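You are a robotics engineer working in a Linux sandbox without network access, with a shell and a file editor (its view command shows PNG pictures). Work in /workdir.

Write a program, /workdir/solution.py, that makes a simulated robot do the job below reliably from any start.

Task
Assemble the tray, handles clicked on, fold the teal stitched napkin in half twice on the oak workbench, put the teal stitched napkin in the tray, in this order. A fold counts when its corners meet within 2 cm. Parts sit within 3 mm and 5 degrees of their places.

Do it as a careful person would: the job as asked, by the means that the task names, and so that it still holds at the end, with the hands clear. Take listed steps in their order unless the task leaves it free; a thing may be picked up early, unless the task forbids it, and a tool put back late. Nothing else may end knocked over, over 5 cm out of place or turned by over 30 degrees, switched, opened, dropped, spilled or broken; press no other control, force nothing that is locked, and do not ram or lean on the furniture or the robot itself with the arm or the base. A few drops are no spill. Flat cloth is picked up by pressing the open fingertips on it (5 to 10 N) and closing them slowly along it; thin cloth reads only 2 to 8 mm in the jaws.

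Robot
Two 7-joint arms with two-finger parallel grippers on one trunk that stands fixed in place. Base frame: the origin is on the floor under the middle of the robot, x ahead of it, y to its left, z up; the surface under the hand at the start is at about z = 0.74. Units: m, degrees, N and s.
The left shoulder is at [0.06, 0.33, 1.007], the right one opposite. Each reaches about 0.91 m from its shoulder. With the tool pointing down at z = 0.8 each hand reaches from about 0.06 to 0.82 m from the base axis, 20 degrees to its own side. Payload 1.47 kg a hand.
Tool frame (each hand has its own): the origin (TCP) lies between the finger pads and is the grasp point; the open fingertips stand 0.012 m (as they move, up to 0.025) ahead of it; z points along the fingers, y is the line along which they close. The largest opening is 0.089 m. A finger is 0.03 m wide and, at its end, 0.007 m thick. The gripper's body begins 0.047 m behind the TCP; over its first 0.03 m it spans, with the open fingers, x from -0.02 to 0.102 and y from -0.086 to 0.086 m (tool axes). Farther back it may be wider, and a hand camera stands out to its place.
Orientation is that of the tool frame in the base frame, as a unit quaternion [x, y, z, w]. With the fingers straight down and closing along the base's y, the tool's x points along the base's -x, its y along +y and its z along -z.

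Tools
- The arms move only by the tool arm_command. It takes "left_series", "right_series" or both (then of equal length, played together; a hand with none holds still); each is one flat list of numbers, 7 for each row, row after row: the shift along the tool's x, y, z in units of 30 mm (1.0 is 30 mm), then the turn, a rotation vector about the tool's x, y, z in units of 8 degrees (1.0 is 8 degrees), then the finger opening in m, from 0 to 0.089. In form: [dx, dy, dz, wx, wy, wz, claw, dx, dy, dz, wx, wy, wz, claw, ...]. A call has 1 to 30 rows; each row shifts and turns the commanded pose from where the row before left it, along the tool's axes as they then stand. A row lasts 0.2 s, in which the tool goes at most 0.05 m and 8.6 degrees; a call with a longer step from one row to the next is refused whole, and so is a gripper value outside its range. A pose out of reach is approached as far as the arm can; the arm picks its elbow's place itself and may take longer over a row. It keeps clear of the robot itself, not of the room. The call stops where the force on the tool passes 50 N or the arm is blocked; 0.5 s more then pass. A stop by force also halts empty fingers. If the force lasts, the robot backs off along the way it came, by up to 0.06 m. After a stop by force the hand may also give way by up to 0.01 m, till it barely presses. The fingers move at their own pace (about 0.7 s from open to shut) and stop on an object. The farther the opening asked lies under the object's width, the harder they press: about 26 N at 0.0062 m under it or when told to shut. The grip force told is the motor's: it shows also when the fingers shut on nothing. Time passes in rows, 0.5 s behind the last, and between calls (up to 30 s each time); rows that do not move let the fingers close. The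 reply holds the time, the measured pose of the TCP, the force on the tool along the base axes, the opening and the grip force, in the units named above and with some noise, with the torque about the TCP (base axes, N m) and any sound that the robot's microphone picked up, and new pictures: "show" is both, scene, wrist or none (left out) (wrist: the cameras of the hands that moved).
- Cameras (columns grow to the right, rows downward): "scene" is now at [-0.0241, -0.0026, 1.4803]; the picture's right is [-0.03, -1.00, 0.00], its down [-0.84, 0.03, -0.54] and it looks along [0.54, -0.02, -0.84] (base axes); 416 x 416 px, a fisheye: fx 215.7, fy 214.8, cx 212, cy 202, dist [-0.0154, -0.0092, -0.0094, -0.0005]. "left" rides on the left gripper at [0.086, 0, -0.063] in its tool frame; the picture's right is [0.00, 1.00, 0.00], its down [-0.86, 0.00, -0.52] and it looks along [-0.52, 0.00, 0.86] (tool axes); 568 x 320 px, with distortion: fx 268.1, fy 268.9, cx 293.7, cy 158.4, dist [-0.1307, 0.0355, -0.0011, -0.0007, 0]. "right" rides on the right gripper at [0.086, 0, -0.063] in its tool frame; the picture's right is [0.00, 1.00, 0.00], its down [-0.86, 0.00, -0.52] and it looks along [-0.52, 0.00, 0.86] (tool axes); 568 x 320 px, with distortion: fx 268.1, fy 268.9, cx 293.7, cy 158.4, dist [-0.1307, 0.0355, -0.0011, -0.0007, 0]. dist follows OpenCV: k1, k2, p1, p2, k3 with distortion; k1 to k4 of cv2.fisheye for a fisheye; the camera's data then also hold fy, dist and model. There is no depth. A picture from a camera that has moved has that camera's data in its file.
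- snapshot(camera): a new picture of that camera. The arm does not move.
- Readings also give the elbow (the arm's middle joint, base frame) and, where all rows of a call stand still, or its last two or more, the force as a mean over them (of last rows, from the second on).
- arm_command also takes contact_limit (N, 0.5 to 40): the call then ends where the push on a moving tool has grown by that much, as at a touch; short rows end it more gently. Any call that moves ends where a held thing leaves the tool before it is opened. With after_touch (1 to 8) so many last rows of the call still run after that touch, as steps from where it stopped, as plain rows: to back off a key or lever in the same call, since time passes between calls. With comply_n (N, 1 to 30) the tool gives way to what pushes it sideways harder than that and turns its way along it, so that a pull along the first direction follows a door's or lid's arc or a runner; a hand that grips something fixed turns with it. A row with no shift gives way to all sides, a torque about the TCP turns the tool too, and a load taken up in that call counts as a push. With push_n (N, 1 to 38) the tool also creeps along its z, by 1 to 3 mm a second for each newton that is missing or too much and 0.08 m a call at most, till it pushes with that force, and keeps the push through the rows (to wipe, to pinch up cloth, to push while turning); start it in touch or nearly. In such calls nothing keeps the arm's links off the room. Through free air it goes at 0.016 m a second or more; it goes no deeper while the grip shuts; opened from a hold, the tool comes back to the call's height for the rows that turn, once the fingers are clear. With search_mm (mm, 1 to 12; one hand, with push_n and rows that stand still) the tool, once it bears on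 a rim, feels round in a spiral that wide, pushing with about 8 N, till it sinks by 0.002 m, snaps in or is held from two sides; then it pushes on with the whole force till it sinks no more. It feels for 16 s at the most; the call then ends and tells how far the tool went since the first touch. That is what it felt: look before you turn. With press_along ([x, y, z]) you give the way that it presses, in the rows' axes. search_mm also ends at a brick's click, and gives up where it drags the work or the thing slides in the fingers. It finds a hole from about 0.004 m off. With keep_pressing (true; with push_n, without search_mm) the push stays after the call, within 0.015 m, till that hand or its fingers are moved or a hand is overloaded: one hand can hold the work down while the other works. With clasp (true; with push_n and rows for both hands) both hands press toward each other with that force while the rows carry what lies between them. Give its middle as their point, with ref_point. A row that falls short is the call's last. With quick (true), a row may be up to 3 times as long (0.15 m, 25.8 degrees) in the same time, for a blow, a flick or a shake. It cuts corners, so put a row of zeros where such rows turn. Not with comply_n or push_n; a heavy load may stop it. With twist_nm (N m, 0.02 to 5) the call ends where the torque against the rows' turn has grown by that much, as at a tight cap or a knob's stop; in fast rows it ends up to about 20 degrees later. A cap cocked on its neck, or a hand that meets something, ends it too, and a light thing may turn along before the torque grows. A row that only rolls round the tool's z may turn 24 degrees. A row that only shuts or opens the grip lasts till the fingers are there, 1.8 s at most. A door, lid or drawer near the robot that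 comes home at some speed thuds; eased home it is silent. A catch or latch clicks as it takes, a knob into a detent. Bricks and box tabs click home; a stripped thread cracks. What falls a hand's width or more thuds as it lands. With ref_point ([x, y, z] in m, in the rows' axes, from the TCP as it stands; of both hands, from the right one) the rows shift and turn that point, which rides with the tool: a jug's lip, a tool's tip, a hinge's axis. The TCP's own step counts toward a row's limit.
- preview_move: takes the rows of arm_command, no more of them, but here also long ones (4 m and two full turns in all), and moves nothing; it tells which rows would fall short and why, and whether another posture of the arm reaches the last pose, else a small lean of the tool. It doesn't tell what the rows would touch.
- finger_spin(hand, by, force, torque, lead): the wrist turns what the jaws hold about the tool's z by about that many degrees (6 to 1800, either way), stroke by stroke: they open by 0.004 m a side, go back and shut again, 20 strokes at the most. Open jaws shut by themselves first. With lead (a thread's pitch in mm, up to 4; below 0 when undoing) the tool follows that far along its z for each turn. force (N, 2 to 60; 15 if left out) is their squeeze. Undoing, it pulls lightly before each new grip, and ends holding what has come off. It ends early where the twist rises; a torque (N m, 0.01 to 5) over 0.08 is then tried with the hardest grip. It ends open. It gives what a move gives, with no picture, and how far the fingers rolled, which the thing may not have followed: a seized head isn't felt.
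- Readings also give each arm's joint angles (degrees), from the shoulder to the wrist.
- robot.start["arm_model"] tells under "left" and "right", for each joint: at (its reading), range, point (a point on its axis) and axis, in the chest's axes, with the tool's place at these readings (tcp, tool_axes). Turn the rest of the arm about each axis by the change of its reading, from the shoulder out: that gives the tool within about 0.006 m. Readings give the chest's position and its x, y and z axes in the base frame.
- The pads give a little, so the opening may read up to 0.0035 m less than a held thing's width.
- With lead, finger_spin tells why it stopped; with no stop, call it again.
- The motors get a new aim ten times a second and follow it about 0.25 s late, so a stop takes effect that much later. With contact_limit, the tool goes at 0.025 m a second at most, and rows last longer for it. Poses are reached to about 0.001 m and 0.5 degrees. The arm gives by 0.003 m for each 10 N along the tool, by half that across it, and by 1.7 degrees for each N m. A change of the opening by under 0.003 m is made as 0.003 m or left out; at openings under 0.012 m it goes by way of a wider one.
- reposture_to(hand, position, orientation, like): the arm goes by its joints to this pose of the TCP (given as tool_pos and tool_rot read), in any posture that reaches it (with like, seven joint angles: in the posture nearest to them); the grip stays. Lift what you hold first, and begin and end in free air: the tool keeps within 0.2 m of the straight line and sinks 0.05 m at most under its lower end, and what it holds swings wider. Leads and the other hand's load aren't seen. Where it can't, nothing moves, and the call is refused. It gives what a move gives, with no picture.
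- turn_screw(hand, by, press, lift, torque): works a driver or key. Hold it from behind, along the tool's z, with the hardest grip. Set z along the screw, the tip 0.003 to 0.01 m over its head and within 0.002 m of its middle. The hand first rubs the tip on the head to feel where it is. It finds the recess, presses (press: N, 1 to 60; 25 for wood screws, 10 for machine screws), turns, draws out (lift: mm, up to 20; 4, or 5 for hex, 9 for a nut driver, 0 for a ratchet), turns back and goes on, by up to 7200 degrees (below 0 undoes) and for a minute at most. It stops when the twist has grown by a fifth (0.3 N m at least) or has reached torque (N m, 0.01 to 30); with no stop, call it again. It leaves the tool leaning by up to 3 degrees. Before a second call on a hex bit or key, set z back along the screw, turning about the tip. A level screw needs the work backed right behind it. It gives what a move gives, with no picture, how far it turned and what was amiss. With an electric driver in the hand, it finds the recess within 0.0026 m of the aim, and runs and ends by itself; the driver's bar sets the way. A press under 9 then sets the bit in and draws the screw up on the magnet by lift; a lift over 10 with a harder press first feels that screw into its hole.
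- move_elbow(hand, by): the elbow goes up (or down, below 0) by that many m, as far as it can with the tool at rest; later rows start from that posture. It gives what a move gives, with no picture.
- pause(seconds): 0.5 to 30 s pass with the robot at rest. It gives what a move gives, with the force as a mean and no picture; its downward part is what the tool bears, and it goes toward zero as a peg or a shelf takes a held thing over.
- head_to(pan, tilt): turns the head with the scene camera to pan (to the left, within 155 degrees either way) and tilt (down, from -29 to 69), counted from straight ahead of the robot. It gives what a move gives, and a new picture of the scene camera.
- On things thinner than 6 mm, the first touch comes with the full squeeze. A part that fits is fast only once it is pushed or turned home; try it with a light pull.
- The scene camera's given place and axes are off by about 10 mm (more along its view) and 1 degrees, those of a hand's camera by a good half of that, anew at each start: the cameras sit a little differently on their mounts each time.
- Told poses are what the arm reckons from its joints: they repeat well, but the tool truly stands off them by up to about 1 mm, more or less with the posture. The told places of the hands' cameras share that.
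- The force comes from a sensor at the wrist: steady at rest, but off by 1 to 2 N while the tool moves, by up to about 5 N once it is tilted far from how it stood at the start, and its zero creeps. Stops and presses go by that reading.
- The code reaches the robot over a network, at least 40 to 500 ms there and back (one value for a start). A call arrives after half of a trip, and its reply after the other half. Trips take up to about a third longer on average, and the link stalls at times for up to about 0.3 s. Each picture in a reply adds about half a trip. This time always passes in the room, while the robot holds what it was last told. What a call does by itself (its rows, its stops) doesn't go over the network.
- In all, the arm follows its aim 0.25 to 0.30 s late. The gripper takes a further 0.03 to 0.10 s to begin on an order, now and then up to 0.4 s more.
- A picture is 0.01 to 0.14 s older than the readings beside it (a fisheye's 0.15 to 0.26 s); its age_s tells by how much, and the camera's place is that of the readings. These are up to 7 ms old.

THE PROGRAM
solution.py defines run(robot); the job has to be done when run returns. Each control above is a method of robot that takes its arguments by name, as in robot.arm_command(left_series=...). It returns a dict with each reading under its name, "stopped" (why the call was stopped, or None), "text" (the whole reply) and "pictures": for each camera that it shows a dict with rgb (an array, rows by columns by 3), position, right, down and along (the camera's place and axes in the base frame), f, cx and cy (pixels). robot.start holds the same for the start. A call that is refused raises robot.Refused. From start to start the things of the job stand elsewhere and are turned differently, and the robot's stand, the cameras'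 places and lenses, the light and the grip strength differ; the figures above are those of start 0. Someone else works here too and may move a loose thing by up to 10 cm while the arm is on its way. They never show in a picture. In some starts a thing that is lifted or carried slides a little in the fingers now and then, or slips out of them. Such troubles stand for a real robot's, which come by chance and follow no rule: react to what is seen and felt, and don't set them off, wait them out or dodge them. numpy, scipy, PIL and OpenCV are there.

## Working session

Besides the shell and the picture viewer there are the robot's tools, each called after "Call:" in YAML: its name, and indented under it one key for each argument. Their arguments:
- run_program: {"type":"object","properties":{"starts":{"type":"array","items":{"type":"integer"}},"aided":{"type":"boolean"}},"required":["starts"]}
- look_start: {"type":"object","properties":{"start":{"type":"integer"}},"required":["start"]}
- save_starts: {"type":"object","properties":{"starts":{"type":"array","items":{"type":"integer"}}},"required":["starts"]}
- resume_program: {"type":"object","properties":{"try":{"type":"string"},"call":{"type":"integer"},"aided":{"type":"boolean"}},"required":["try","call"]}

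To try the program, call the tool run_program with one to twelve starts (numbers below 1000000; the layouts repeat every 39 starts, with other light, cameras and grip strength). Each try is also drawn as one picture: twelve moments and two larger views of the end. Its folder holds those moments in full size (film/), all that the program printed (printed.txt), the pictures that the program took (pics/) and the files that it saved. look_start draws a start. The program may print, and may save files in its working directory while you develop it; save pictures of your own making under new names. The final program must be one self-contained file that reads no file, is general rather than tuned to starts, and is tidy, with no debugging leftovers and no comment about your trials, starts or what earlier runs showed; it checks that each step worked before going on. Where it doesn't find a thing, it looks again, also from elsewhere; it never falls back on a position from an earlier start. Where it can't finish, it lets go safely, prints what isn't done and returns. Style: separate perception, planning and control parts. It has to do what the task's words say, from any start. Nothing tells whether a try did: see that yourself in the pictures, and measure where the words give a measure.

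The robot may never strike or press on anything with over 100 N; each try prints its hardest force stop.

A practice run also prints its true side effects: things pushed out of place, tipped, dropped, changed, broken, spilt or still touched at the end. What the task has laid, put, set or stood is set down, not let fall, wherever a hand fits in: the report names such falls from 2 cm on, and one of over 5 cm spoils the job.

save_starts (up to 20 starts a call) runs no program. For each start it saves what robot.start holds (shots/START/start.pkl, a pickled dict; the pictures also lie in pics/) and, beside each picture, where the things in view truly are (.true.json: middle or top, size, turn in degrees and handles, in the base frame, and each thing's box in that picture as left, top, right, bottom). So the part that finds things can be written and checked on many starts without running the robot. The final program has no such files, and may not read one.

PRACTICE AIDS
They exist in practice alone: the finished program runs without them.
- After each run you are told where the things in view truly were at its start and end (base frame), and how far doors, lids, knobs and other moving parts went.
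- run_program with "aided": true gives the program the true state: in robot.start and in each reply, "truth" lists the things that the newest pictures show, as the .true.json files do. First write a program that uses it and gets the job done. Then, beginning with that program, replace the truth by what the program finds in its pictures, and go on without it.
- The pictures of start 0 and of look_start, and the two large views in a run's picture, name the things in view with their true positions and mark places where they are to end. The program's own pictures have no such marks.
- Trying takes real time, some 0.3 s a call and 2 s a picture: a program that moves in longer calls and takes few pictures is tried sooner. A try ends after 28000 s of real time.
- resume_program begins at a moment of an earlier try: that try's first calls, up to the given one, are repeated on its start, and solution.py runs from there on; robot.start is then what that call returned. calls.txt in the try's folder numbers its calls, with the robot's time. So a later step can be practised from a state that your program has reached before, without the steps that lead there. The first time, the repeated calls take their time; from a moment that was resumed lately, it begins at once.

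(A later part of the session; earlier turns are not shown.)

View /workdir/runs/078_start2023/film.png

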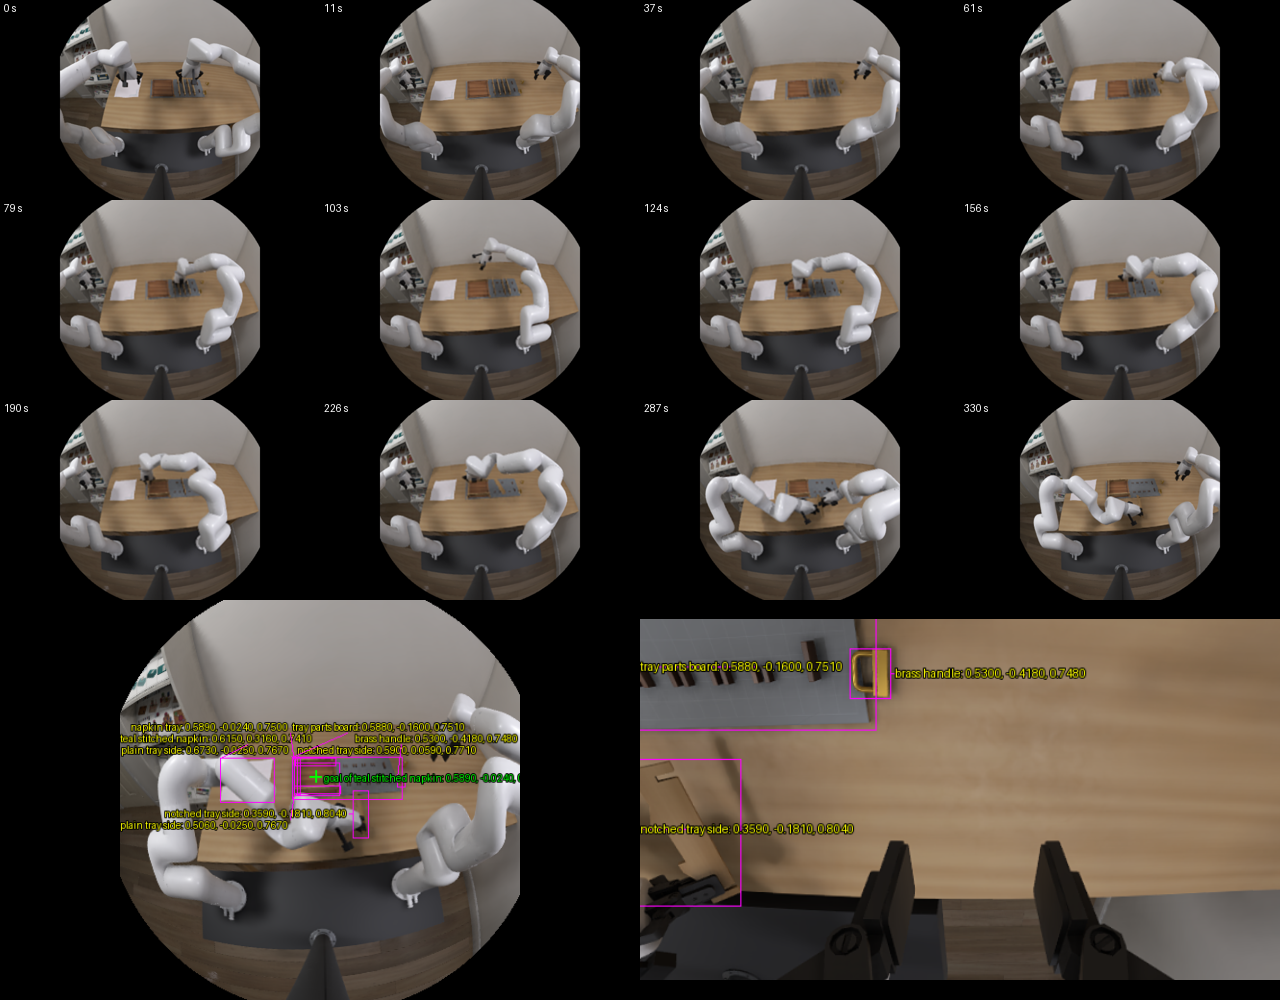

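```bash
cd /workdir && cat src/50_control.py && tail -60 runs/078_start2023/calls.txt | cut -c1-220
```

```text
# ======================================================================================
# Control
# ======================================================================================
SAG = 0.02  # how far a held part may slide down in the fingers unnoticed


class Link:
    """The robot's controls, and what it last told."""

    def __init__(self, robot):
        self.robot, self.readings, self.arms, self.heard = robot, dict(robot.start), [], ""

    def call(self, control, **arguments):
        try:
            reply = getattr(self.robot, control)(**arguments)
        except self.robot.Refused as refusal:
            raise Mishap(f"{control} was refused: {refusal}") from None
        self.readings.update(reply)
        self.heard = reply.get("heard", "")
        for arm in self.arms:
            arm.follow_load(reply["stopped"] or "")
        return reply

    def play(self, rows_of, **options):
        """Run each hand's rows, all together. Tells whether they ended at a touch."""
        count = len(next(iter(rows_of.values())))
        for first in range(0, count, 30):
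            series = {f"{arm.hand}_series": np.ravel(rows[first:first + 30]).tolist() for arm, rows in rows_of.items()}
            reply = self.call("arm_command", **series, **options)
            stopped = reply["stopped"] or ""
            if "as much as was asked" in stopped:
                return True
            if stopped:
                raise Mishap(stopped)
        return False

    def move(self, goals_of, step=0.045, rest=0, tries=1, **options):
        """Take each hand through its goals, in step with the other; tells whether that ended at a touch."""
        paths = {arm: [arm.pose] for arm in goals_of}
        for goals in zip(*goals_of.values()):
            count = max(len(arm.reach.between(paths[arm][-1], goal, step)) for arm, goal in zip(paths, goals))
            for arm, goal in zip(paths, goals):
                paths[arm] += arm.reach.between(paths[arm][-1], goal, step, count)
        touched = self.play({arm: arm.rows(path) + arm.still(rest) for arm, path in paths.items()}, **options)
        if touched or "push_n" in options or all(arm.is_at(path[-1]) for arm, path in paths.items()):
            return touched
        if not tries:
            raise FellShort("the arm fell short of a pose")
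        return self.move({arm: path[-1:] for arm, path in paths.items()}, step, rest, tries - 1, **options)


class FellShort(Mishap):
    pass


class Arm:
    """One arm with its gripper and its camera."""

    def __init__(self, link, hand):
        self.link, self.hand = link, hand
        self.reach, self.lens = Reach(link.readings, hand), Lens()
        self.opening = min(WIDE_OPEN, self.width)
        self.load = self.grasp = None
        link.arms.append(self)

    def read(self, name):
        return self.link.readings[f"{self.hand}_{name}"]

    @property
    def pose(self):
        return Pose(self.read("tool_pos"), Rotation.from_quat(self.read("tool_rot")).as_matrix())

    @property
    def force(self):
        return np.array(self.read("force"))

    @property
    def width(self):
        return self.read("grip_width")

    @property
    def is_wound_up(self):
        return abs(self.read("joint angles")[2]) > 60

    def is_at(self, goal):
        return length(goal.p - self.pose.p) < 0.012 and length(rotation_vector(goal.R @ self.pose.R.T)) < 0.06

    def boxes(self):
        return finger_boxes(self.pose, self.width) + body_boxes(self.pose)

    def outline(self, sag=0.0):
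        """Points on the gripper and on the part that it holds, were that to slide down by `sag`, in the tool frame."""
        points = gripper_outline(round(max(self.opening, self.width), 3))
        if not self.load:
            return points
        held = self.grasp.tool.inv()(self.load.outline)
        return np.r_[points, held, held - sag * self.pose.R[2]]

    def take_load(self, part, grasp):
        self.load, self.grasp, part.held = part, grasp, True

    def give_up_load(self):
        part, self.load = self.load, None
        part.held = any(arm.load is part for arm in self.link.arms)

    def follow_load(self, stopped):
        """Keep the held part's pose up to date, and notice when it is gone."""
        if self.load:
            part = self.load
            part.pose = self.pose @ self.grasp.tool.inv()
            if "left the tool" in stopped or self.width < self.grasp.width / 2:
                self.give_up_load()
                if not part.held:
                    part.pose = part.pose.raised(BENCH_LEVEL + 0.015 - part.middle[2])
                raise Mishap(f"a {part.kind} slipped out of the fingers")

    def rows(self, path):
        changes = [a.inv() @ b for a, b in zip(path, path[1:])]
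        return [[*(change.p / 0.03), *(np.degrees(rotation_vector(change.R)) / 8.0), self.opening] for change in changes]

    def still(self, count):
        return [[0.0] * 6 + [self.opening]] * count

    def move(self, *goals, **options):
        return self.link.move({self: goals}, **options)

    def line_up(self, goal):
        """Go to the goal and take out what is left of the error across the bench."""
        for _ in range(3):
            self.move(goal, step=0.012, rest=2)
            if np.abs(goal.p - self.pose.p)[:2].max() < 0.55 * MM:
                break

    def feel_towards(self, goal, force, step=3 * MM):
        """Go slowly towards the goal; tells whether the tool touched something on the way."""
        return self.move(goal, step=step, contact_limit=force)

    def press_down(self, force, *goals, rest=4, step=0.5 * MM):
        """Push straight down with the force, while sliding through the goals if there are any."""
        self.move(*goals, step=step, rest=rest, push_n=force, press_along=(self.pose.R.T @ -Z).tolist())

    def grip(self, opening):
        self.opening = float(np.clip(opening, 0.0, WIDE_OPEN))
        self.link.play({self: self.still(1)})

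    def reposture(self, goal):
        """Go to the pose with the elbow up and the wrist in the middle of its range."""
        like = np.clip(self.reach.angles(goal), *self.reach.limits.T)
        self.link.call("reposture_to", hand=self.hand, position=goal.p.tolist(),
                       orientation=Rotation.from_matrix(goal.R).as_quat().tolist(), like=like.tolist())

    def look(self):
        picture = self.link.call("snapshot", camera=self.hand)["pictures"][self.hand]
        return View(picture, self.lens, self.width)


class Workplace:
    """Both arms and the head at the bench, with what is known to stand on it."""

    def __init__(self, robot):
        self.link = Link(robot)
        self.left, self.right = Arm(self.link, "left"), Arm(self.link, "right")
        self.head_lens, self.kit = Lens(), None

    def other(self, arm):
        return self.right if arm is self.left else self.left

    def solids(self, without=None):
        return self.kit.solids(without) if self.kit else []

    def parking(self, arm):
        return Pose([0.48, 0.52 * np.sign(arm.reach.shoulder[1]), BENCH_LEVEL + 0.24], tool_axes(0))

    def park(self, arm):
        self.travel(arm, self.parking(arm))

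    def travel(self, arm, goal, rest=0):
        """Go to the goal clear of everything."""
        solids = self.solids(arm.load) + self.other(arm).boxes()
        if not arm.load and arm.is_wound_up:
            self.unwind(arm)
        try:
            arm.move(*plan_route(arm.reach, arm.pose, goal, arm.outline(SAG), solids), rest=rest)
        except FellShort:
            if arm.load:
                raise
            self.unwind(arm)
            arm.move(*plan_route(arm.reach, arm.pose, goal, arm.outline(), solids), rest=rest)

    def unwind(self, arm):
        """Rise into free air and bring the elbow back up."""
        high = Pose(at_level(arm.pose.p, max(arm.pose.p[2], BENCH_LEVEL + 0.2)), arm.pose.R)
        try:
            arm.move(high)
        except FellShort:
            pass
        outward = at_level(arm.pose.p - arm.reach.shoulder, 0.0)
        above = arm.reach.shoulder + unit(outward) * np.clip(length(outward), 0.4, 0.6)
        try:
            arm.reposture(Pose(at_level(above, high.p[2]), tool_axes(heading(outward))))
        except Mishap:
            arm.reposture(self.parking(arm))

    def look_at(self, arm, target, distance, facing=None, slant=0.0, aside=0.0):
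        facing = heading(target - arm.reach.shoulder) if facing is None else facing
        arm.opening = arm.opening if arm.load else WIDE_OPEN
        pose = plan_view(arm.reach, arm.outline(SAG), self.solids(arm.load), target, distance, facing, slant, aside)
        self.travel(arm, pose, rest=2)
        return arm.look()

    def look_twice(self, arm, target, distance, facing=None, slant=0.0):
        """Two views of the target, from its left and its right."""
        return [self.look_at(arm, target, distance, facing, slant, way * 0.27 * distance) for way in (-1, 1)]

    def overview(self, pan=0.0, tilt=55.0):
        self.link.call("head_to", pan=pan, tilt=tilt)
        self.link.call("pause", seconds=0.5)
        return View(self.link.call("snapshot", camera="scene")["pictures"]["scene"], self.head_lens)
120 233.3 s snapshot
121 235.4 s arm_command
122 235.8 s snapshot
123 239.7 s arm_command
124 240.1 s snapshot
125 242.4 s arm_command
126 242.8 s snapshot
127 245.9 s arm_command
128 246.2 s snapshot
129 248.7 s arm_command
130 249.2 s snapshot
131 251.5 s arm_command
132 251.9 s snapshot
133 254.9 s arm_command
134 255.3 s snapshot
135 257.6 s arm_command
136 258.0 s snapshot
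137 260.3 s arm_command
138 260.7 s snapshot
139 263.6 s arm_command
140 265.9 s arm_command
141 268.0 s arm_command
142 271.6 s arm_command
143 273.2 s arm_command
144 276.7 s reposture_to
145 284.5 s arm_command
146 285.8 s arm_command
147 287.4 s arm_command
148 288.5 s arm_command
149 291.0 s arm_command
150 292.5 s arm_command
151 294.2 s arm_command
152 296.3 s arm_command
153 298.1 s arm_command
154 299.1 s arm_command
155 300.3 s arm_command
156 301.4 s arm_command
157 302.7 s arm_command
158 303.8 s arm_command
159 304.9 s arm_command
160 306.1 s arm_command
161 307.2 s arm_command
162 308.3 s arm_command
163 309.4 s arm_command
164 310.7 s arm_command
165 311.8 s arm_command
166 313.0 s arm_command
167 314.2 s arm_command
168 315.3 s arm_command
169 316.5 s arm_command
170 317.7 s arm_command
171 318.8 s arm_command
172 320.0 s arm_command
173 321.1 s arm_command
174 322.2 s arm_command
175 323.3 s arm_command
176 324.4 s arm_command
177 325.7 s arm_command
178 327.1 s arm_command
179 329.4 s arm_command
```

```bash
cd /workdir && cat src/60_tray.py
```

```text
# ======================================================================================
# The job: keeping track of the kit
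# ======================================================================================
class Scout:
    """Finds the kit and its parts with the right hand's camera, and finds them again when they have moved."""

    def __init__(self, place):
        self.place, self.arm = place, place.right
        self.bench = None

    @property
    def kit(self):
        return self.place.kit

    def find_kit(self, attempt):
        self.place.park(self.arm)
        view = self.place.overview(pan=(-5, -25, 15)[attempt % 3])
        pose = spot_kit(view, np.array([0.68, -0.05, 0.0]), 0.3, np.arange(-180.0, 180.0, 4.0))
        if pose is None:
            raise Mishap("the tray kit is not in sight")
        self.place.kit, self.bench = Kit(pose), free_bench(view, BENCH_LEVEL)
        middle, ahead = pose(Z * Kit.FLOOR), heading(pose.p - self.arm.reach.shoulder)
        views = [self.place.look_at(self.arm, middle, distance, ahead + turned, slant)
                 for distance, turned, slant in ((0.29, -100, -20), (0.2, -20, -10), (0.24, 70, 0))]
        pose, share = calibrate(views, self.kit, (30, 30, 0.25, 5))
        if share < 0.8:
            raise Mishap("the tray's base was not made out")
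        self.place.kit = Kit(pose)

    def calibrate_left(self, attempt):
        left = self.place.left
        self.place.park(self.arm)
        middle, ahead = self.kit.pose(Z * Kit.FLOOR), heading(self.kit.pose.p - left.reach.shoulder)
        views = [self.place.look_at(left, middle, distance, ahead + turned + 10 * attempt, slant)
                 for distance, turned, slant in ((0.3, 35, 5), (0.2, -25, -10))]
        self.place.park(left)
        pose, share = calibrate(views, self.kit, (0.3, 0.3, 0.1, 0.1))
        if share < 0.8 or length(pose.p - self.kit.pose.p) > 4 * MM:
            self.find_kit(attempt)
            raise Mishap("the left hand did not make out the tray's base")

    def track_tray(self, views, radius=7 * MM, by_walls=True):
        """Update the tray's place from these views; tells whether they show it about where it was."""
        pose, share = fit_tray(views, self.kit, [side for side in self.kit.sides if side.fitted and by_walls], radius)
        if share > 0.6:
            self.kit.move_to(pose)
        return share > 0.6

    def locate_tray(self):
        """Find the tray again; walls that no longer show in their places count as loose."""
        for attempt in range(3):
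            views = self.place.look_twice(self.arm, self.kit.pose(Z * Kit.FLOOR), 0.26)
            if self.track_tray(views, 0.02) or self.track_tray(views, 0.02, by_walls=False):
                break
            self.place.park(self.arm)
            view = self.place.overview(pan=(-5, -25, 15)[attempt])
            pose = spot_kit(view, self.kit.pose.p, 0.2, self.kit.pose.yaw + np.arange(-60.0, 61.0, 2.0))
            if pose:
                self.kit.move_to(pose)
                self.bench = free_bench(view, BENCH_LEVEL)
        else:
            raise Mishap("the tray is not in sight")
        for side in self.kit.sides:
            if side.fitted and not shows_side(views, side, self.kit):
                side.fitted = False
                raise Mishap(f"a {side.kind} has left its place")

    def is_in_tray(self, part):
        return np.abs(self.kit.pose.inv()(part.middle)[:2]).max() < 0.1

    def locate(self, part):
        measure, search = ((self.measure_handle, self.search_for_handle) if part.kind == "handle"
                           else (self.measure_side, self.search_for_side))
        if not measure(part):
            believed = self.kit.pose
            self.locate_tray()
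            if length(self.kit.pose.p - believed.p) < 5 * MM or not measure(part):
                search(part)

    def measure_side(self, side):
        """Look along the top of a side that stands; tells whether it was found."""
        if side.pose.tilt > 25 or side.pose.p[2] > self.kit.level + 0.035:
            return False
        top = side.pose(Z * 0.034)
        outward = heading(top - self.arm.reach.shoulder)
        facing = min((side.pose.yaw, side.pose.yaw + 180), key=lambda f: abs(wrap(f - outward)))
        views = self.place.look_twice(self.arm, top, 0.21, facing, -5)
        if self.is_in_tray(side) and not self.track_tray(views):
            return False
        pose, share = fit_standing_side(views, side, self.kit)
        is_found = share > 0.6 and all(length(pose.p - other.pose.p) > 8 * MM for other in self.kit.sides if other is not side)
        if is_found:
            side.pose = pose
        return is_found

    def search_for_side(self, side):
        """Look where the side was last, then where it may have got to."""
        lost_at = at_level(side.middle, self.kit.level)
        places = [lost_at, self.kit.pose([0.0, -0.2, 0.0]), self.kit.pose([0.0, 0.0, 0.0]), lost_at - 0.2 * X,
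                  self.kit.pose([-0.2, -0.2, 0.0]), self.kit.pose([0.0, -0.45, 0.0])]
        for target in places:
            for distance in (0.36, 0.27):
                views = self.place.look_twice(self.arm, target, distance, slant=6)
                views.append(self.place.look_at(self.arm, target, distance, slant=-22))
                pose, score = find_side(views, side, self.kit)
                is_stray = length(pose.p - self.kit.pose([0.0, -0.15, 0.0])) > 0.45 and length(pose.p - lost_at) > 0.12
                if score < 0.3 or is_stray or self.kit.is_taken(side, pose):
                    break
                target = pose(side.centre)
            else:
                if score > 0.5:
                    side.pose = pose
                    if pose.tilt < 10:
                        self.measure_side(side)
                    return
        raise Mishap(f"a {side.kind} is not in sight")

    def measure_handle(self, handle, near=None):
        """Look closely at a handle from two or more sides; tells whether it was found."""
        near = handle.middle if near is None else near
        others = [other.pose for other in self.kit.handles if other is not handle]
        for _ in range(3):
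            views = self.place.look_twice(self.arm, near, 0.19)
            if self.is_in_tray(handle):
                self.track_tray(views)
            pose = find_handle(views, near, self.kit, others, handle)
            if pose is None:
                views.append(self.place.look_at(self.arm, near, 0.19, slant=-25))
                pose = find_handle(views, near, self.kit, others, handle)
            if pose is None:
                break
            handle.pose = self.kit.settled(handle, pose)
            if length(handle.middle - near) < 0.017:
                return True
            near = handle.middle
        return False

    def search_for_handle(self, handle):
        lost_at, others = handle.middle, [other for other in self.kit.handles if other is not handle]
        for shift in ((0, 0), (-0.15, 0.1), (-0.15, -0.2), (0.1, 0.15), (0.1, -0.2)):
            view = self.place.look_at(self.arm, at_level(lost_at + [*shift, 0.0], self.kit.level), 0.36)
            for point in spot_handles(view, self.kit.level + 8 * MM):
                if all(length((point - other.middle)[:2]) > 0.04 for other in others) and self.measure_handle(handle, point):
                    return
        raise Mishap("a handle is not in sight")

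    def find_handles(self):
        """Look over the board and round it until both handles are known."""
        for target, distance, turned in (((0, -0.2), 0.36, 0), ((-0.08, -0.36), 0.3, 25), ((0.08, -0.3), 0.3, -25),
                                         ((0, 0), 0.36, 0), ((-0.2, -0.15), 0.36, 0), ((0, -0.55), 0.36, 0)):
            if len(self.kit.handles) == 2:
                return
            view = self.place.look_at(self.arm, self.kit.pose([*target, 0.0]), distance, self.kit.pose.yaw + turned)
            for point in spot_handles(view, self.kit.level + 8 * MM):
                if len(self.kit.handles) < 2 and all(length((point - h.middle)[:2]) > 0.025 for h in self.kit.handles):
                    handle = Part("handle", Pose(point - Z * 17 * MM))
                    self.kit.handles.append(handle)
                    if not self.measure_handle(handle, point):
                        self.kit.handles.remove(handle)


# ======================================================================================
# The job: the tray
# ======================================================================================
class TrayBuilder:
    """Fits the four sides and the two handles; the right hand does the fitting."""

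    ATTEMPTS = 12
    # Where a part rests on the tray just beside its place: along it, inwards and up (mm).
    PERCH = {"plain side": (0, 20, 4), "notched side": (8, 20, 34), "handle": (28, 4, 18)}
    # Where it is tried, one after the other: along it and across it (mm).
    CROSS = [(0, 0), (-1, 0), (1, 0), (0, -1), (0, 1), (-2, 0), (2, 0), (0, -2), (0, 2)]
    TRIALS = {"plain side": np.zeros((2, 2)), "notched side": 1.5 * np.array(CROSS), "handle": 1.2 * np.array(CROSS[:5])}

    def __init__(self, place, scout):
        self.place, self.scout, self.arm, self.helper = place, scout, place.right, place.left

    @property
    def kit(self):
        return self.place.kit

    # ---- the steps --------------------------------------------------------------------
    def survey(self):
        for arm in (self.helper, self.arm):
            arm.reposture(self.place.parking(arm))
        self.retry(self.scout.find_kit)
        self.retry(self.scout.calibrate_left)
        self.scout.find_handles()

    def fit_sides(self):
        def check_and_fit(_):
            for side in self.kit.sides:
                side.fitted = False
            self.fit_loose_sides()

        self.retry(check_and_fit)

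    def fit_handles(self):
        def fit_handle_on_walls(_):
            self.fit_loose_sides()
            self.fit(handle)

        for seat in Kit.SEATS:
            self.scout.find_handles()
            loose = [handle for handle in self.kit.handles if not handle.fitted]
            if not loose:
                raise Failed("a handle was not found")
            handle = min(loose, key=lambda h: h.pose.tilt)
            handle.place = seat
            self.retry(fit_handle_on_walls)

    def inspect(self):
        """Make sure that the walls still stand, with brass on both seats."""
        self.scout.locate_tray()
        view = self.place.look_at(self.arm, self.kit.pose(Z * Kit.FLOOR), 0.28)
        spots = spot_handles(view, self.kit.level + Kit.WALL_TOP + 5 * MM)
        if not all(side.fitted for side in self.kit.sides):
            raise Failed("a side is not in its place")
        if not all(any(length((spot - self.kit.pose(seat.p))[:2]) < 0.02 for spot in spots) for seat in Kit.SEATS):
            raise Failed("a handle is not in its place")

    def retry(self, step):
        """Try a step until it works, setting down what is held after each mishap."""
        for attempt in range(self.ATTEMPTS):
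            try:
                self.come_clear()
                return step(attempt)
            except Mishap as mishap:
                print(f"Mishap: {mishap}.")
                reason = mishap
        raise Failed(reason)

    def come_clear(self):
        """Empty both hands and bring the left one out of the way."""
        if self.helper.load and self.arm.load:
            self.release(self.helper)
        for arm in (self.helper, self.arm):
            if arm.load:
                self.put_aside(arm)
            if arm is self.helper and length(arm.pose.p - self.place.parking(arm).p) > 0.05:
                arm.move(arm.pose.shifted(-0.05 * arm.pose.R[:, 2]))
                self.place.park(arm)

    def let_go(self):
        """Set down what is still held: on the free bench, or else on what is under the hand."""
        try:
            self.come_clear()
        finally:
            for arm in (self.helper, self.arm):
                if arm.load:
                    arm.feel_towards(arm.pose.raised(self.kit.level - arm.pose.p[2]), 3, 5 * MM)
                    self.release(arm)

    def fit_loose_sides(self):
        for side in self.kit.sides:
            if not side.fitted:
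                self.scout.find_handles()
                for handle in self.kit.handles:
                    if not handle.fitted:
                        self.clear_away(handle, side)
                self.fit(side)

    def clear_away(self, handle, side):
        """Take a handle off the base, unless it is hard to get at and not yet in the side's way."""
        def is_on_base():
            return np.abs(self.kit.pose.inv()(handle.pose(handle.outline))[:, :2]).max(1).min() < 0.105

        for _ in range(4):
            if not is_on_base():
                return
            if (keeps_clear(handle.pose(handle.outline), side.boxes(self.kit.pose @ side.place), 0.012)
                    and not plan_loose_grasp(self.arm.reach, handle, self.place.solids(handle))):
                return
            self.scout.locate(handle)
            if is_on_base():
                self.stand_up(handle)
        raise Mishap("a handle stays on the tray's base")

    def fit(self, part):
        for attempt in range(6):
            self.scout.locate(part)
            if part.clicked or part.kind != "handle" and self.is_home(part):
                self.accept(part)
                return
            if part.kind == "plain side" and self.take_out_notched_side():
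                continue
            plan = plan_fitting(self.arm.reach, part, self.kit.pose @ part.place, self.place.solids(part))
            if not plan:
                self.stand_up(part)
            elif self.is_nearly_at(part, plan[1]) and attempt < 3:
                self.reseat(part, *plan)
            else:
                self.insert(part, *plan)
        raise Mishap(f"a {part.kind} did not stay in its place")

    def accept(self, part):
        """Note that the part is in its place; until a notched side locks it, a plain one may be off along its groove."""
        home = self.kit.pose @ part.place
        slip = home.inv()(part.pose.p)[0] if part.kind == "plain side" else 0.0
        part.pose, part.fitted = home @ Pose(slip * X), True
        if part.kind == "notched side":
            for wall in self.kit.sides[:2]:
                wall.pose = self.kit.pose @ wall.place

    def take_out_notched_side(self):
        """Take away a notched side that is in the way of the plain ones; tells whether there was one."""
        for side in self.kit.sides[:1:-1]:
            if self.scout.is_in_tray(side):
                side.fitted = False
                self.scout.locate(side)
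            if self.scout.is_in_tray(side):
                if not self.stand_aside(side):
                    self.stand_up(side)
                return True
        return False

    def is_home(self, side):
        off = (self.kit.pose @ side.place).inv() @ side.pose
        play = (2.6, 3.5, 2) if side.kind == "plain side" else (2.4, 2.4, 2)
        return np.all(np.abs(off.p) / MM < play) and off.tilt < 1.5 and abs(off.R[1, 0]) < 0.07

    @staticmethod
    def is_nearly_at(part, goal):
        """Whether a plain side has its foot in its groove, or a handle rests on its seat."""
        off = goal.inv() @ part.pose
        play = {"plain side": (45, 2.5, 2.5), "notched side": (0, 0, 0), "handle": (2.4, 2.4, 3)}[part.kind]
        return np.all(np.abs(off.p) / MM < play) and abs(off.yaw) < 4

    # ---- handling ---------------------------------------------------------------------
    def take(self, arm, part, grasp):
        tool = part.pose @ grasp.tool
        arm.opening = grasp.opening
        above = tool.shifted(-0.035 * tool.R[:, 2] if part.pose.tilt > 10 else Z * 0.035)
        self.place.travel(arm, above, rest=1)
        if arm.feel_towards(tool, 6, 5 * MM) and length(arm.pose.p - tool.p) > 4 * MM:
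            arm.move(above)
            raise Mishap(f"the fingers met something on the way to a {part.kind}")
        arm.grip(0.0)
        if abs(arm.width - grasp.width) > 3.5 * MM:
            arm.grip(grasp.opening)
            arm.move(above)
            raise Mishap(f"the fingers missed a {part.kind}")
        off = tool.inv() @ arm.pose
        grasp.tool = grasp.tool.nudged(np.r_[off.p * [1, 0, 1], rotation_vector(off.R) * Y])
        arm.take_load(part, grasp)

    def carry(self, arm, pose):
        self.place.travel(arm, pose @ arm.grasp.tool, rest=2)

    def set_down(self, arm, pose):
        """Lower the held part on to what is under the pose and leave it there."""
        self.carry(arm, pose.raised(SAG + 5 * MM))
        arm.feel_towards((pose @ arm.grasp.tool).raised(-8 * MM), 3, 2 * MM)
        self.release(arm)

    def release(self, arm):
        arm.give_up_load()
        arm.grip(arm.grasp.opening)
        arm.move(arm.pose.raised(0.055))

    def put_aside(self, arm, axes=None, near=MID_BENCH):
        """Set the held part down on the free bench, turned as it is or as the axes tell."""
        part = arm.load
        laid = Pose(R=part.pose.R if axes is None else axes)
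        laid = laid.shifted(-at_level(laid(part.centre), (laid @ arm.grasp.tool)(arm.outline())[:, 2].min()))
        spot = plan_spot(self.scout.bench, self.kit, part, [(arm.reach, laid @ arm.grasp.tool)], near)
        self.set_down(arm, laid.shifted(spot))

    def stand_up(self, part):
        """Stand a part that lies on the free bench, or at least bring it to where that is easier."""
        plan = plan_loose_grasp(self.arm.reach, part, self.place.solids(part)) if part.misses < 2 else None
        part.misses = part.misses + 1 if plan else 0
        if plan is None:
            self.make_room(part)
            return
        grasp, passable = plan
        self.take(self.arm, part, grasp)
        part.misses = 0
        if not passable:
            top_towards_robot = turn(Z, 180 - heading(part.pose.R[:, 2])) @ part.pose.R
            self.put_aside(self.arm, part.pose.upright().R if part.pose.tilt < 45 else top_towards_robot)
            return
        held, second = plan_handover(part, grasp)
        needs = [(self.arm.reach, held @ grasp.tool), (self.helper.reach, held @ second.tool)]
        self.carry(self.arm, held.shifted(plan_spot(self.scout.bench, self.kit, part, needs)))
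        self.hand_over(part, second)
        self.put_aside(self.helper, turn(Z, held.yaw))
        self.place.park(self.helper)

    def make_room(self, part):
        """Take away a side that stands close to the part, or else push the part into the open."""
        for side in self.kit.sides:
            if side is not part and not side.fitted and not keeps_clear(part.pose(part.outline), side.boxes(), 0.025):
                if self.scout.measure_side(side) and self.stand_aside(side):
                    return
        tool, stroke = plan_push(self.arm.reach, part, self.kit)
        above = tool.shifted(-0.035 * tool.R[:, 2])
        self.arm.grip(0.0)
        self.place.travel(self.arm, above, rest=1)
        if self.arm.feel_towards(tool, 3):
            self.arm.move(self.arm.pose.raised(1.5 * MM))
        self.arm.feel_towards(self.arm.pose.shifted(stroke), 3)
        part.pose = part.pose.shifted(at_level(self.arm.pose.p - tool.p, 0.0))
        self.arm.move(self.arm.pose.shifted(-3 * MM * unit(stroke)), self.arm.pose.shifted(above.p - tool.p))

    def stand_aside(self, side):
        """Move a side that stands to the free bench; tells whether there was a way to take it."""
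        plan = plan_fitting(self.arm.reach, side, side.pose.upright(), self.place.solids(side))
        if plan:
            self.take(self.arm, side, plan[0])
            self.unwedge(side)
            self.put_aside(self.arm, side.pose.upright().R, RIGHT_BENCH)
        return bool(plan)

    def hand_over(self, part, grasp):
        """Pass the part from the right hand to the left."""
        tool = part.pose @ grasp.tool
        ready = tool.shifted(-0.06 * tool.R[:, 2])
        self.helper.opening = grasp.opening
        self.place.travel(self.helper, ready.shifted([0.0, 0.04, 0.0]))
        self.helper.move(ready, rest=2)
        if part.kind == "handle":
            views = [self.helper.look(), self.arm.look()]
            pose, share, _ = fit_handle([BrassPatch(view, part.middle, self.arm.boxes()) for view in views], part.pose)
            if share > 0.7:
                self.arm.grasp.tool, tool = pose.inv() @ self.arm.pose, pose @ grasp.tool
        self.helper.move(tool.shifted(-0.04 * tool.R[:, 2]))
        self.helper.feel_towards(tool, 6, 5 * MM)
        self.helper.grip(0.0)
        if not -3 * MM < self.helper.width - grasp.width < 5 * MM:
            self.helper.grip(grasp.opening)
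            raise Mishap(f"the left hand missed a {part.kind}")
        self.helper.take_load(part, grasp)
        self.arm.give_up_load()
        self.arm.grip(self.arm.grasp.opening)
        self.arm.move(self.arm.pose.shifted(-0.05 * self.arm.pose.R[:, 2]), self.arm.pose.shifted([0.0, -0.16, 0.08]))

    # ---- fitting ----------------------------------------------------------------------
    def insert(self, part, grasp, goal):
        """Take the part and lower it into its place; where it catches, lift it and try just beside."""
        goal, (along, inwards, up) = self.kit.pose.inv() @ goal, np.array(self.PERCH[part.kind]) * MM
        inward, hover, is_notched = -unit(at_level(goal.p, 0.0)), up + 6 * MM, part.kind == "notched side"
        self.take(self.arm, part, grasp)
        if is_notched:
            self.unwedge(part)
        self.sight(goal.shifted(0.02 * inward + Z * (hover + SAG)))
        lengthwise = max((goal.R[:, 0], -goal.R[:, 0]), key=lambda way: way @ self.kit.pose.inv()(self.arm.reach.shoulder))
        perch, home = self.kit.pose @ goal.shifted(along * lengthwise + inwards * inward + up * Z), self.kit.pose @ goal
        entry = plan_entry(self.kit, home) if is_notched else home
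        self.sound(perch)
        for shift in self.TRIALS[part.kind] * MM:
            self.arm.line_up(entry @ Pose([*shift, hover]) @ grasp.tool)
            gap = self.thread(part, home) if is_notched else self.lower(part, home)
            if gap < (4 if part.kind == "handle" else 10) * MM:
                if part.kind == "handle":
                    self.click(part)
                self.release(self.arm)
                return
            self.arm.move(self.arm.pose.raised(hover - gap), step=0.012)
            if is_notched and min(abs(gap - 0.017), abs(gap - 0.034)) > 2.5 * MM:
                self.sound(perch)
        raise Mishap(f"a {part.kind} did not go home")

    def reseat(self, part, grasp, goal):
        """Set a part right without lifting it out."""
        self.take(self.arm, part, grasp)
        if part.kind == "handle":
            self.click(part)
        else:
            self.arm.feel_towards((goal @ grasp.tool).raised(MM), 4, 2 * MM)
            self.arm.press_down(3)
        self.release(self.arm)

    def unwedge(self, side):
        """Level a held notched side that hangs askew in the slots, as it would draw the plain sides out with it."""
        if self.scout.is_in_tray(side) and 1.5 < side.pose.tilt < 10:
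            level = side.pose.upright().raised(Kit.WALL_AT * abs(side.pose.R[2, 0]))
            self.arm.move(level @ self.arm.grasp.tool, step=2 * MM)

    def sight(self, pose):
        """Hold the part at this pose of the tray's frame, and measure the tray from there."""
        for _ in range(2):
            self.carry(self.arm, self.kit.pose @ pose)
            if self.scout.track_tray([self.arm.look()]):
                return
            self.scout.locate_tray()
        self.carry(self.arm, self.kit.pose @ pose)

    def sound(self, perch):
        """Touch the held part down on the perch, to level it and to learn how low it hangs in the fingers."""
        arm, tool = self.arm, perch @ self.arm.grasp.tool
        arm.move(tool.raised(SAG + 6 * MM), rest=1)
        if not arm.feel_towards(tool.raised(-6 * MM), 3):
            raise Mishap("the tray was not felt under the held part")
        arm.grasp.tool = arm.grasp.tool.raised(arm.pose.p[2] - tool.p[2])
        arm.move(arm.pose.raised(7 * MM), step=0.012)

    def gap(self, home):
        """How far the held part is above its place."""
        return (self.arm.pose @ self.arm.grasp.tool.inv()).p[2] - home.p[2]

    def thread(self, side, home):
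        """Lower a notched side through the slots, too gently for it to turn in the fingers, and on into its groove."""
        while self.gap(home) > 0.012:
            if self.arm.feel_towards(self.arm.pose.raised(0.01 - self.gap(home)), 2.5, 0.8 * MM):
                caught_at = self.gap(home)
                self.arm.press_down(3)
                if self.gap(home) > max(caught_at - 1.5 * MM, 0.012):
                    if caught_at > 0.025 or not self.slide_in(home.R[:, 1], (2, -4, 6, -4)):
                        return self.gap(home)
        return self.lower(side, home)

    def lower(self, part, home):
        """Lower the held part as far as it goes; gives how far it stays above its place."""
        along, across, _ = home.R.T
        for _ in range(5):
            self.arm.feel_towards(self.arm.pose.raised(-self.gap(home) - 3 * MM), 5)
            caught_at = self.gap(home)
            self.arm.press_down(8 if caught_at < 9 * MM else 5)
            if not (4 if part.kind == "handle" else 2) * MM < self.gap(home) < 0.025:
                break
            if self.gap(home) < caught_at - 2 * MM:
                continue
            way = along if caught_at > 0.014 else across
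            if not self.slide_in(way if way @ (home.p - part.pose.p) > 0 else -way):
                break
        return self.gap(home)

    def slide_in(self, way, strokes=(2, -4, 6, -8, 4)):
        """Slide the held part to and fro (mm) under a light push; tells whether it sank."""
        level = self.arm.pose.p[2]
        for stroke in strokes:
            self.arm.press_down(3, self.arm.pose.shifted(way * stroke * MM), rest=2)
            if self.arm.pose.p[2] < level - 1.5 * MM:
                return True
        return False

    def click(self, handle):
        """Press ever harder until the handle snaps on, or slides in the fingers."""
        level = self.arm.pose.p[2]
        for force in (17, 21, 25, 29, 34):
            self.arm.press_down(force, rest=3)
            handle.clicked = "snap" in self.place.link.heard
            if handle.clicked or self.arm.pose.p[2] < level - 6 * MM:
                return
```

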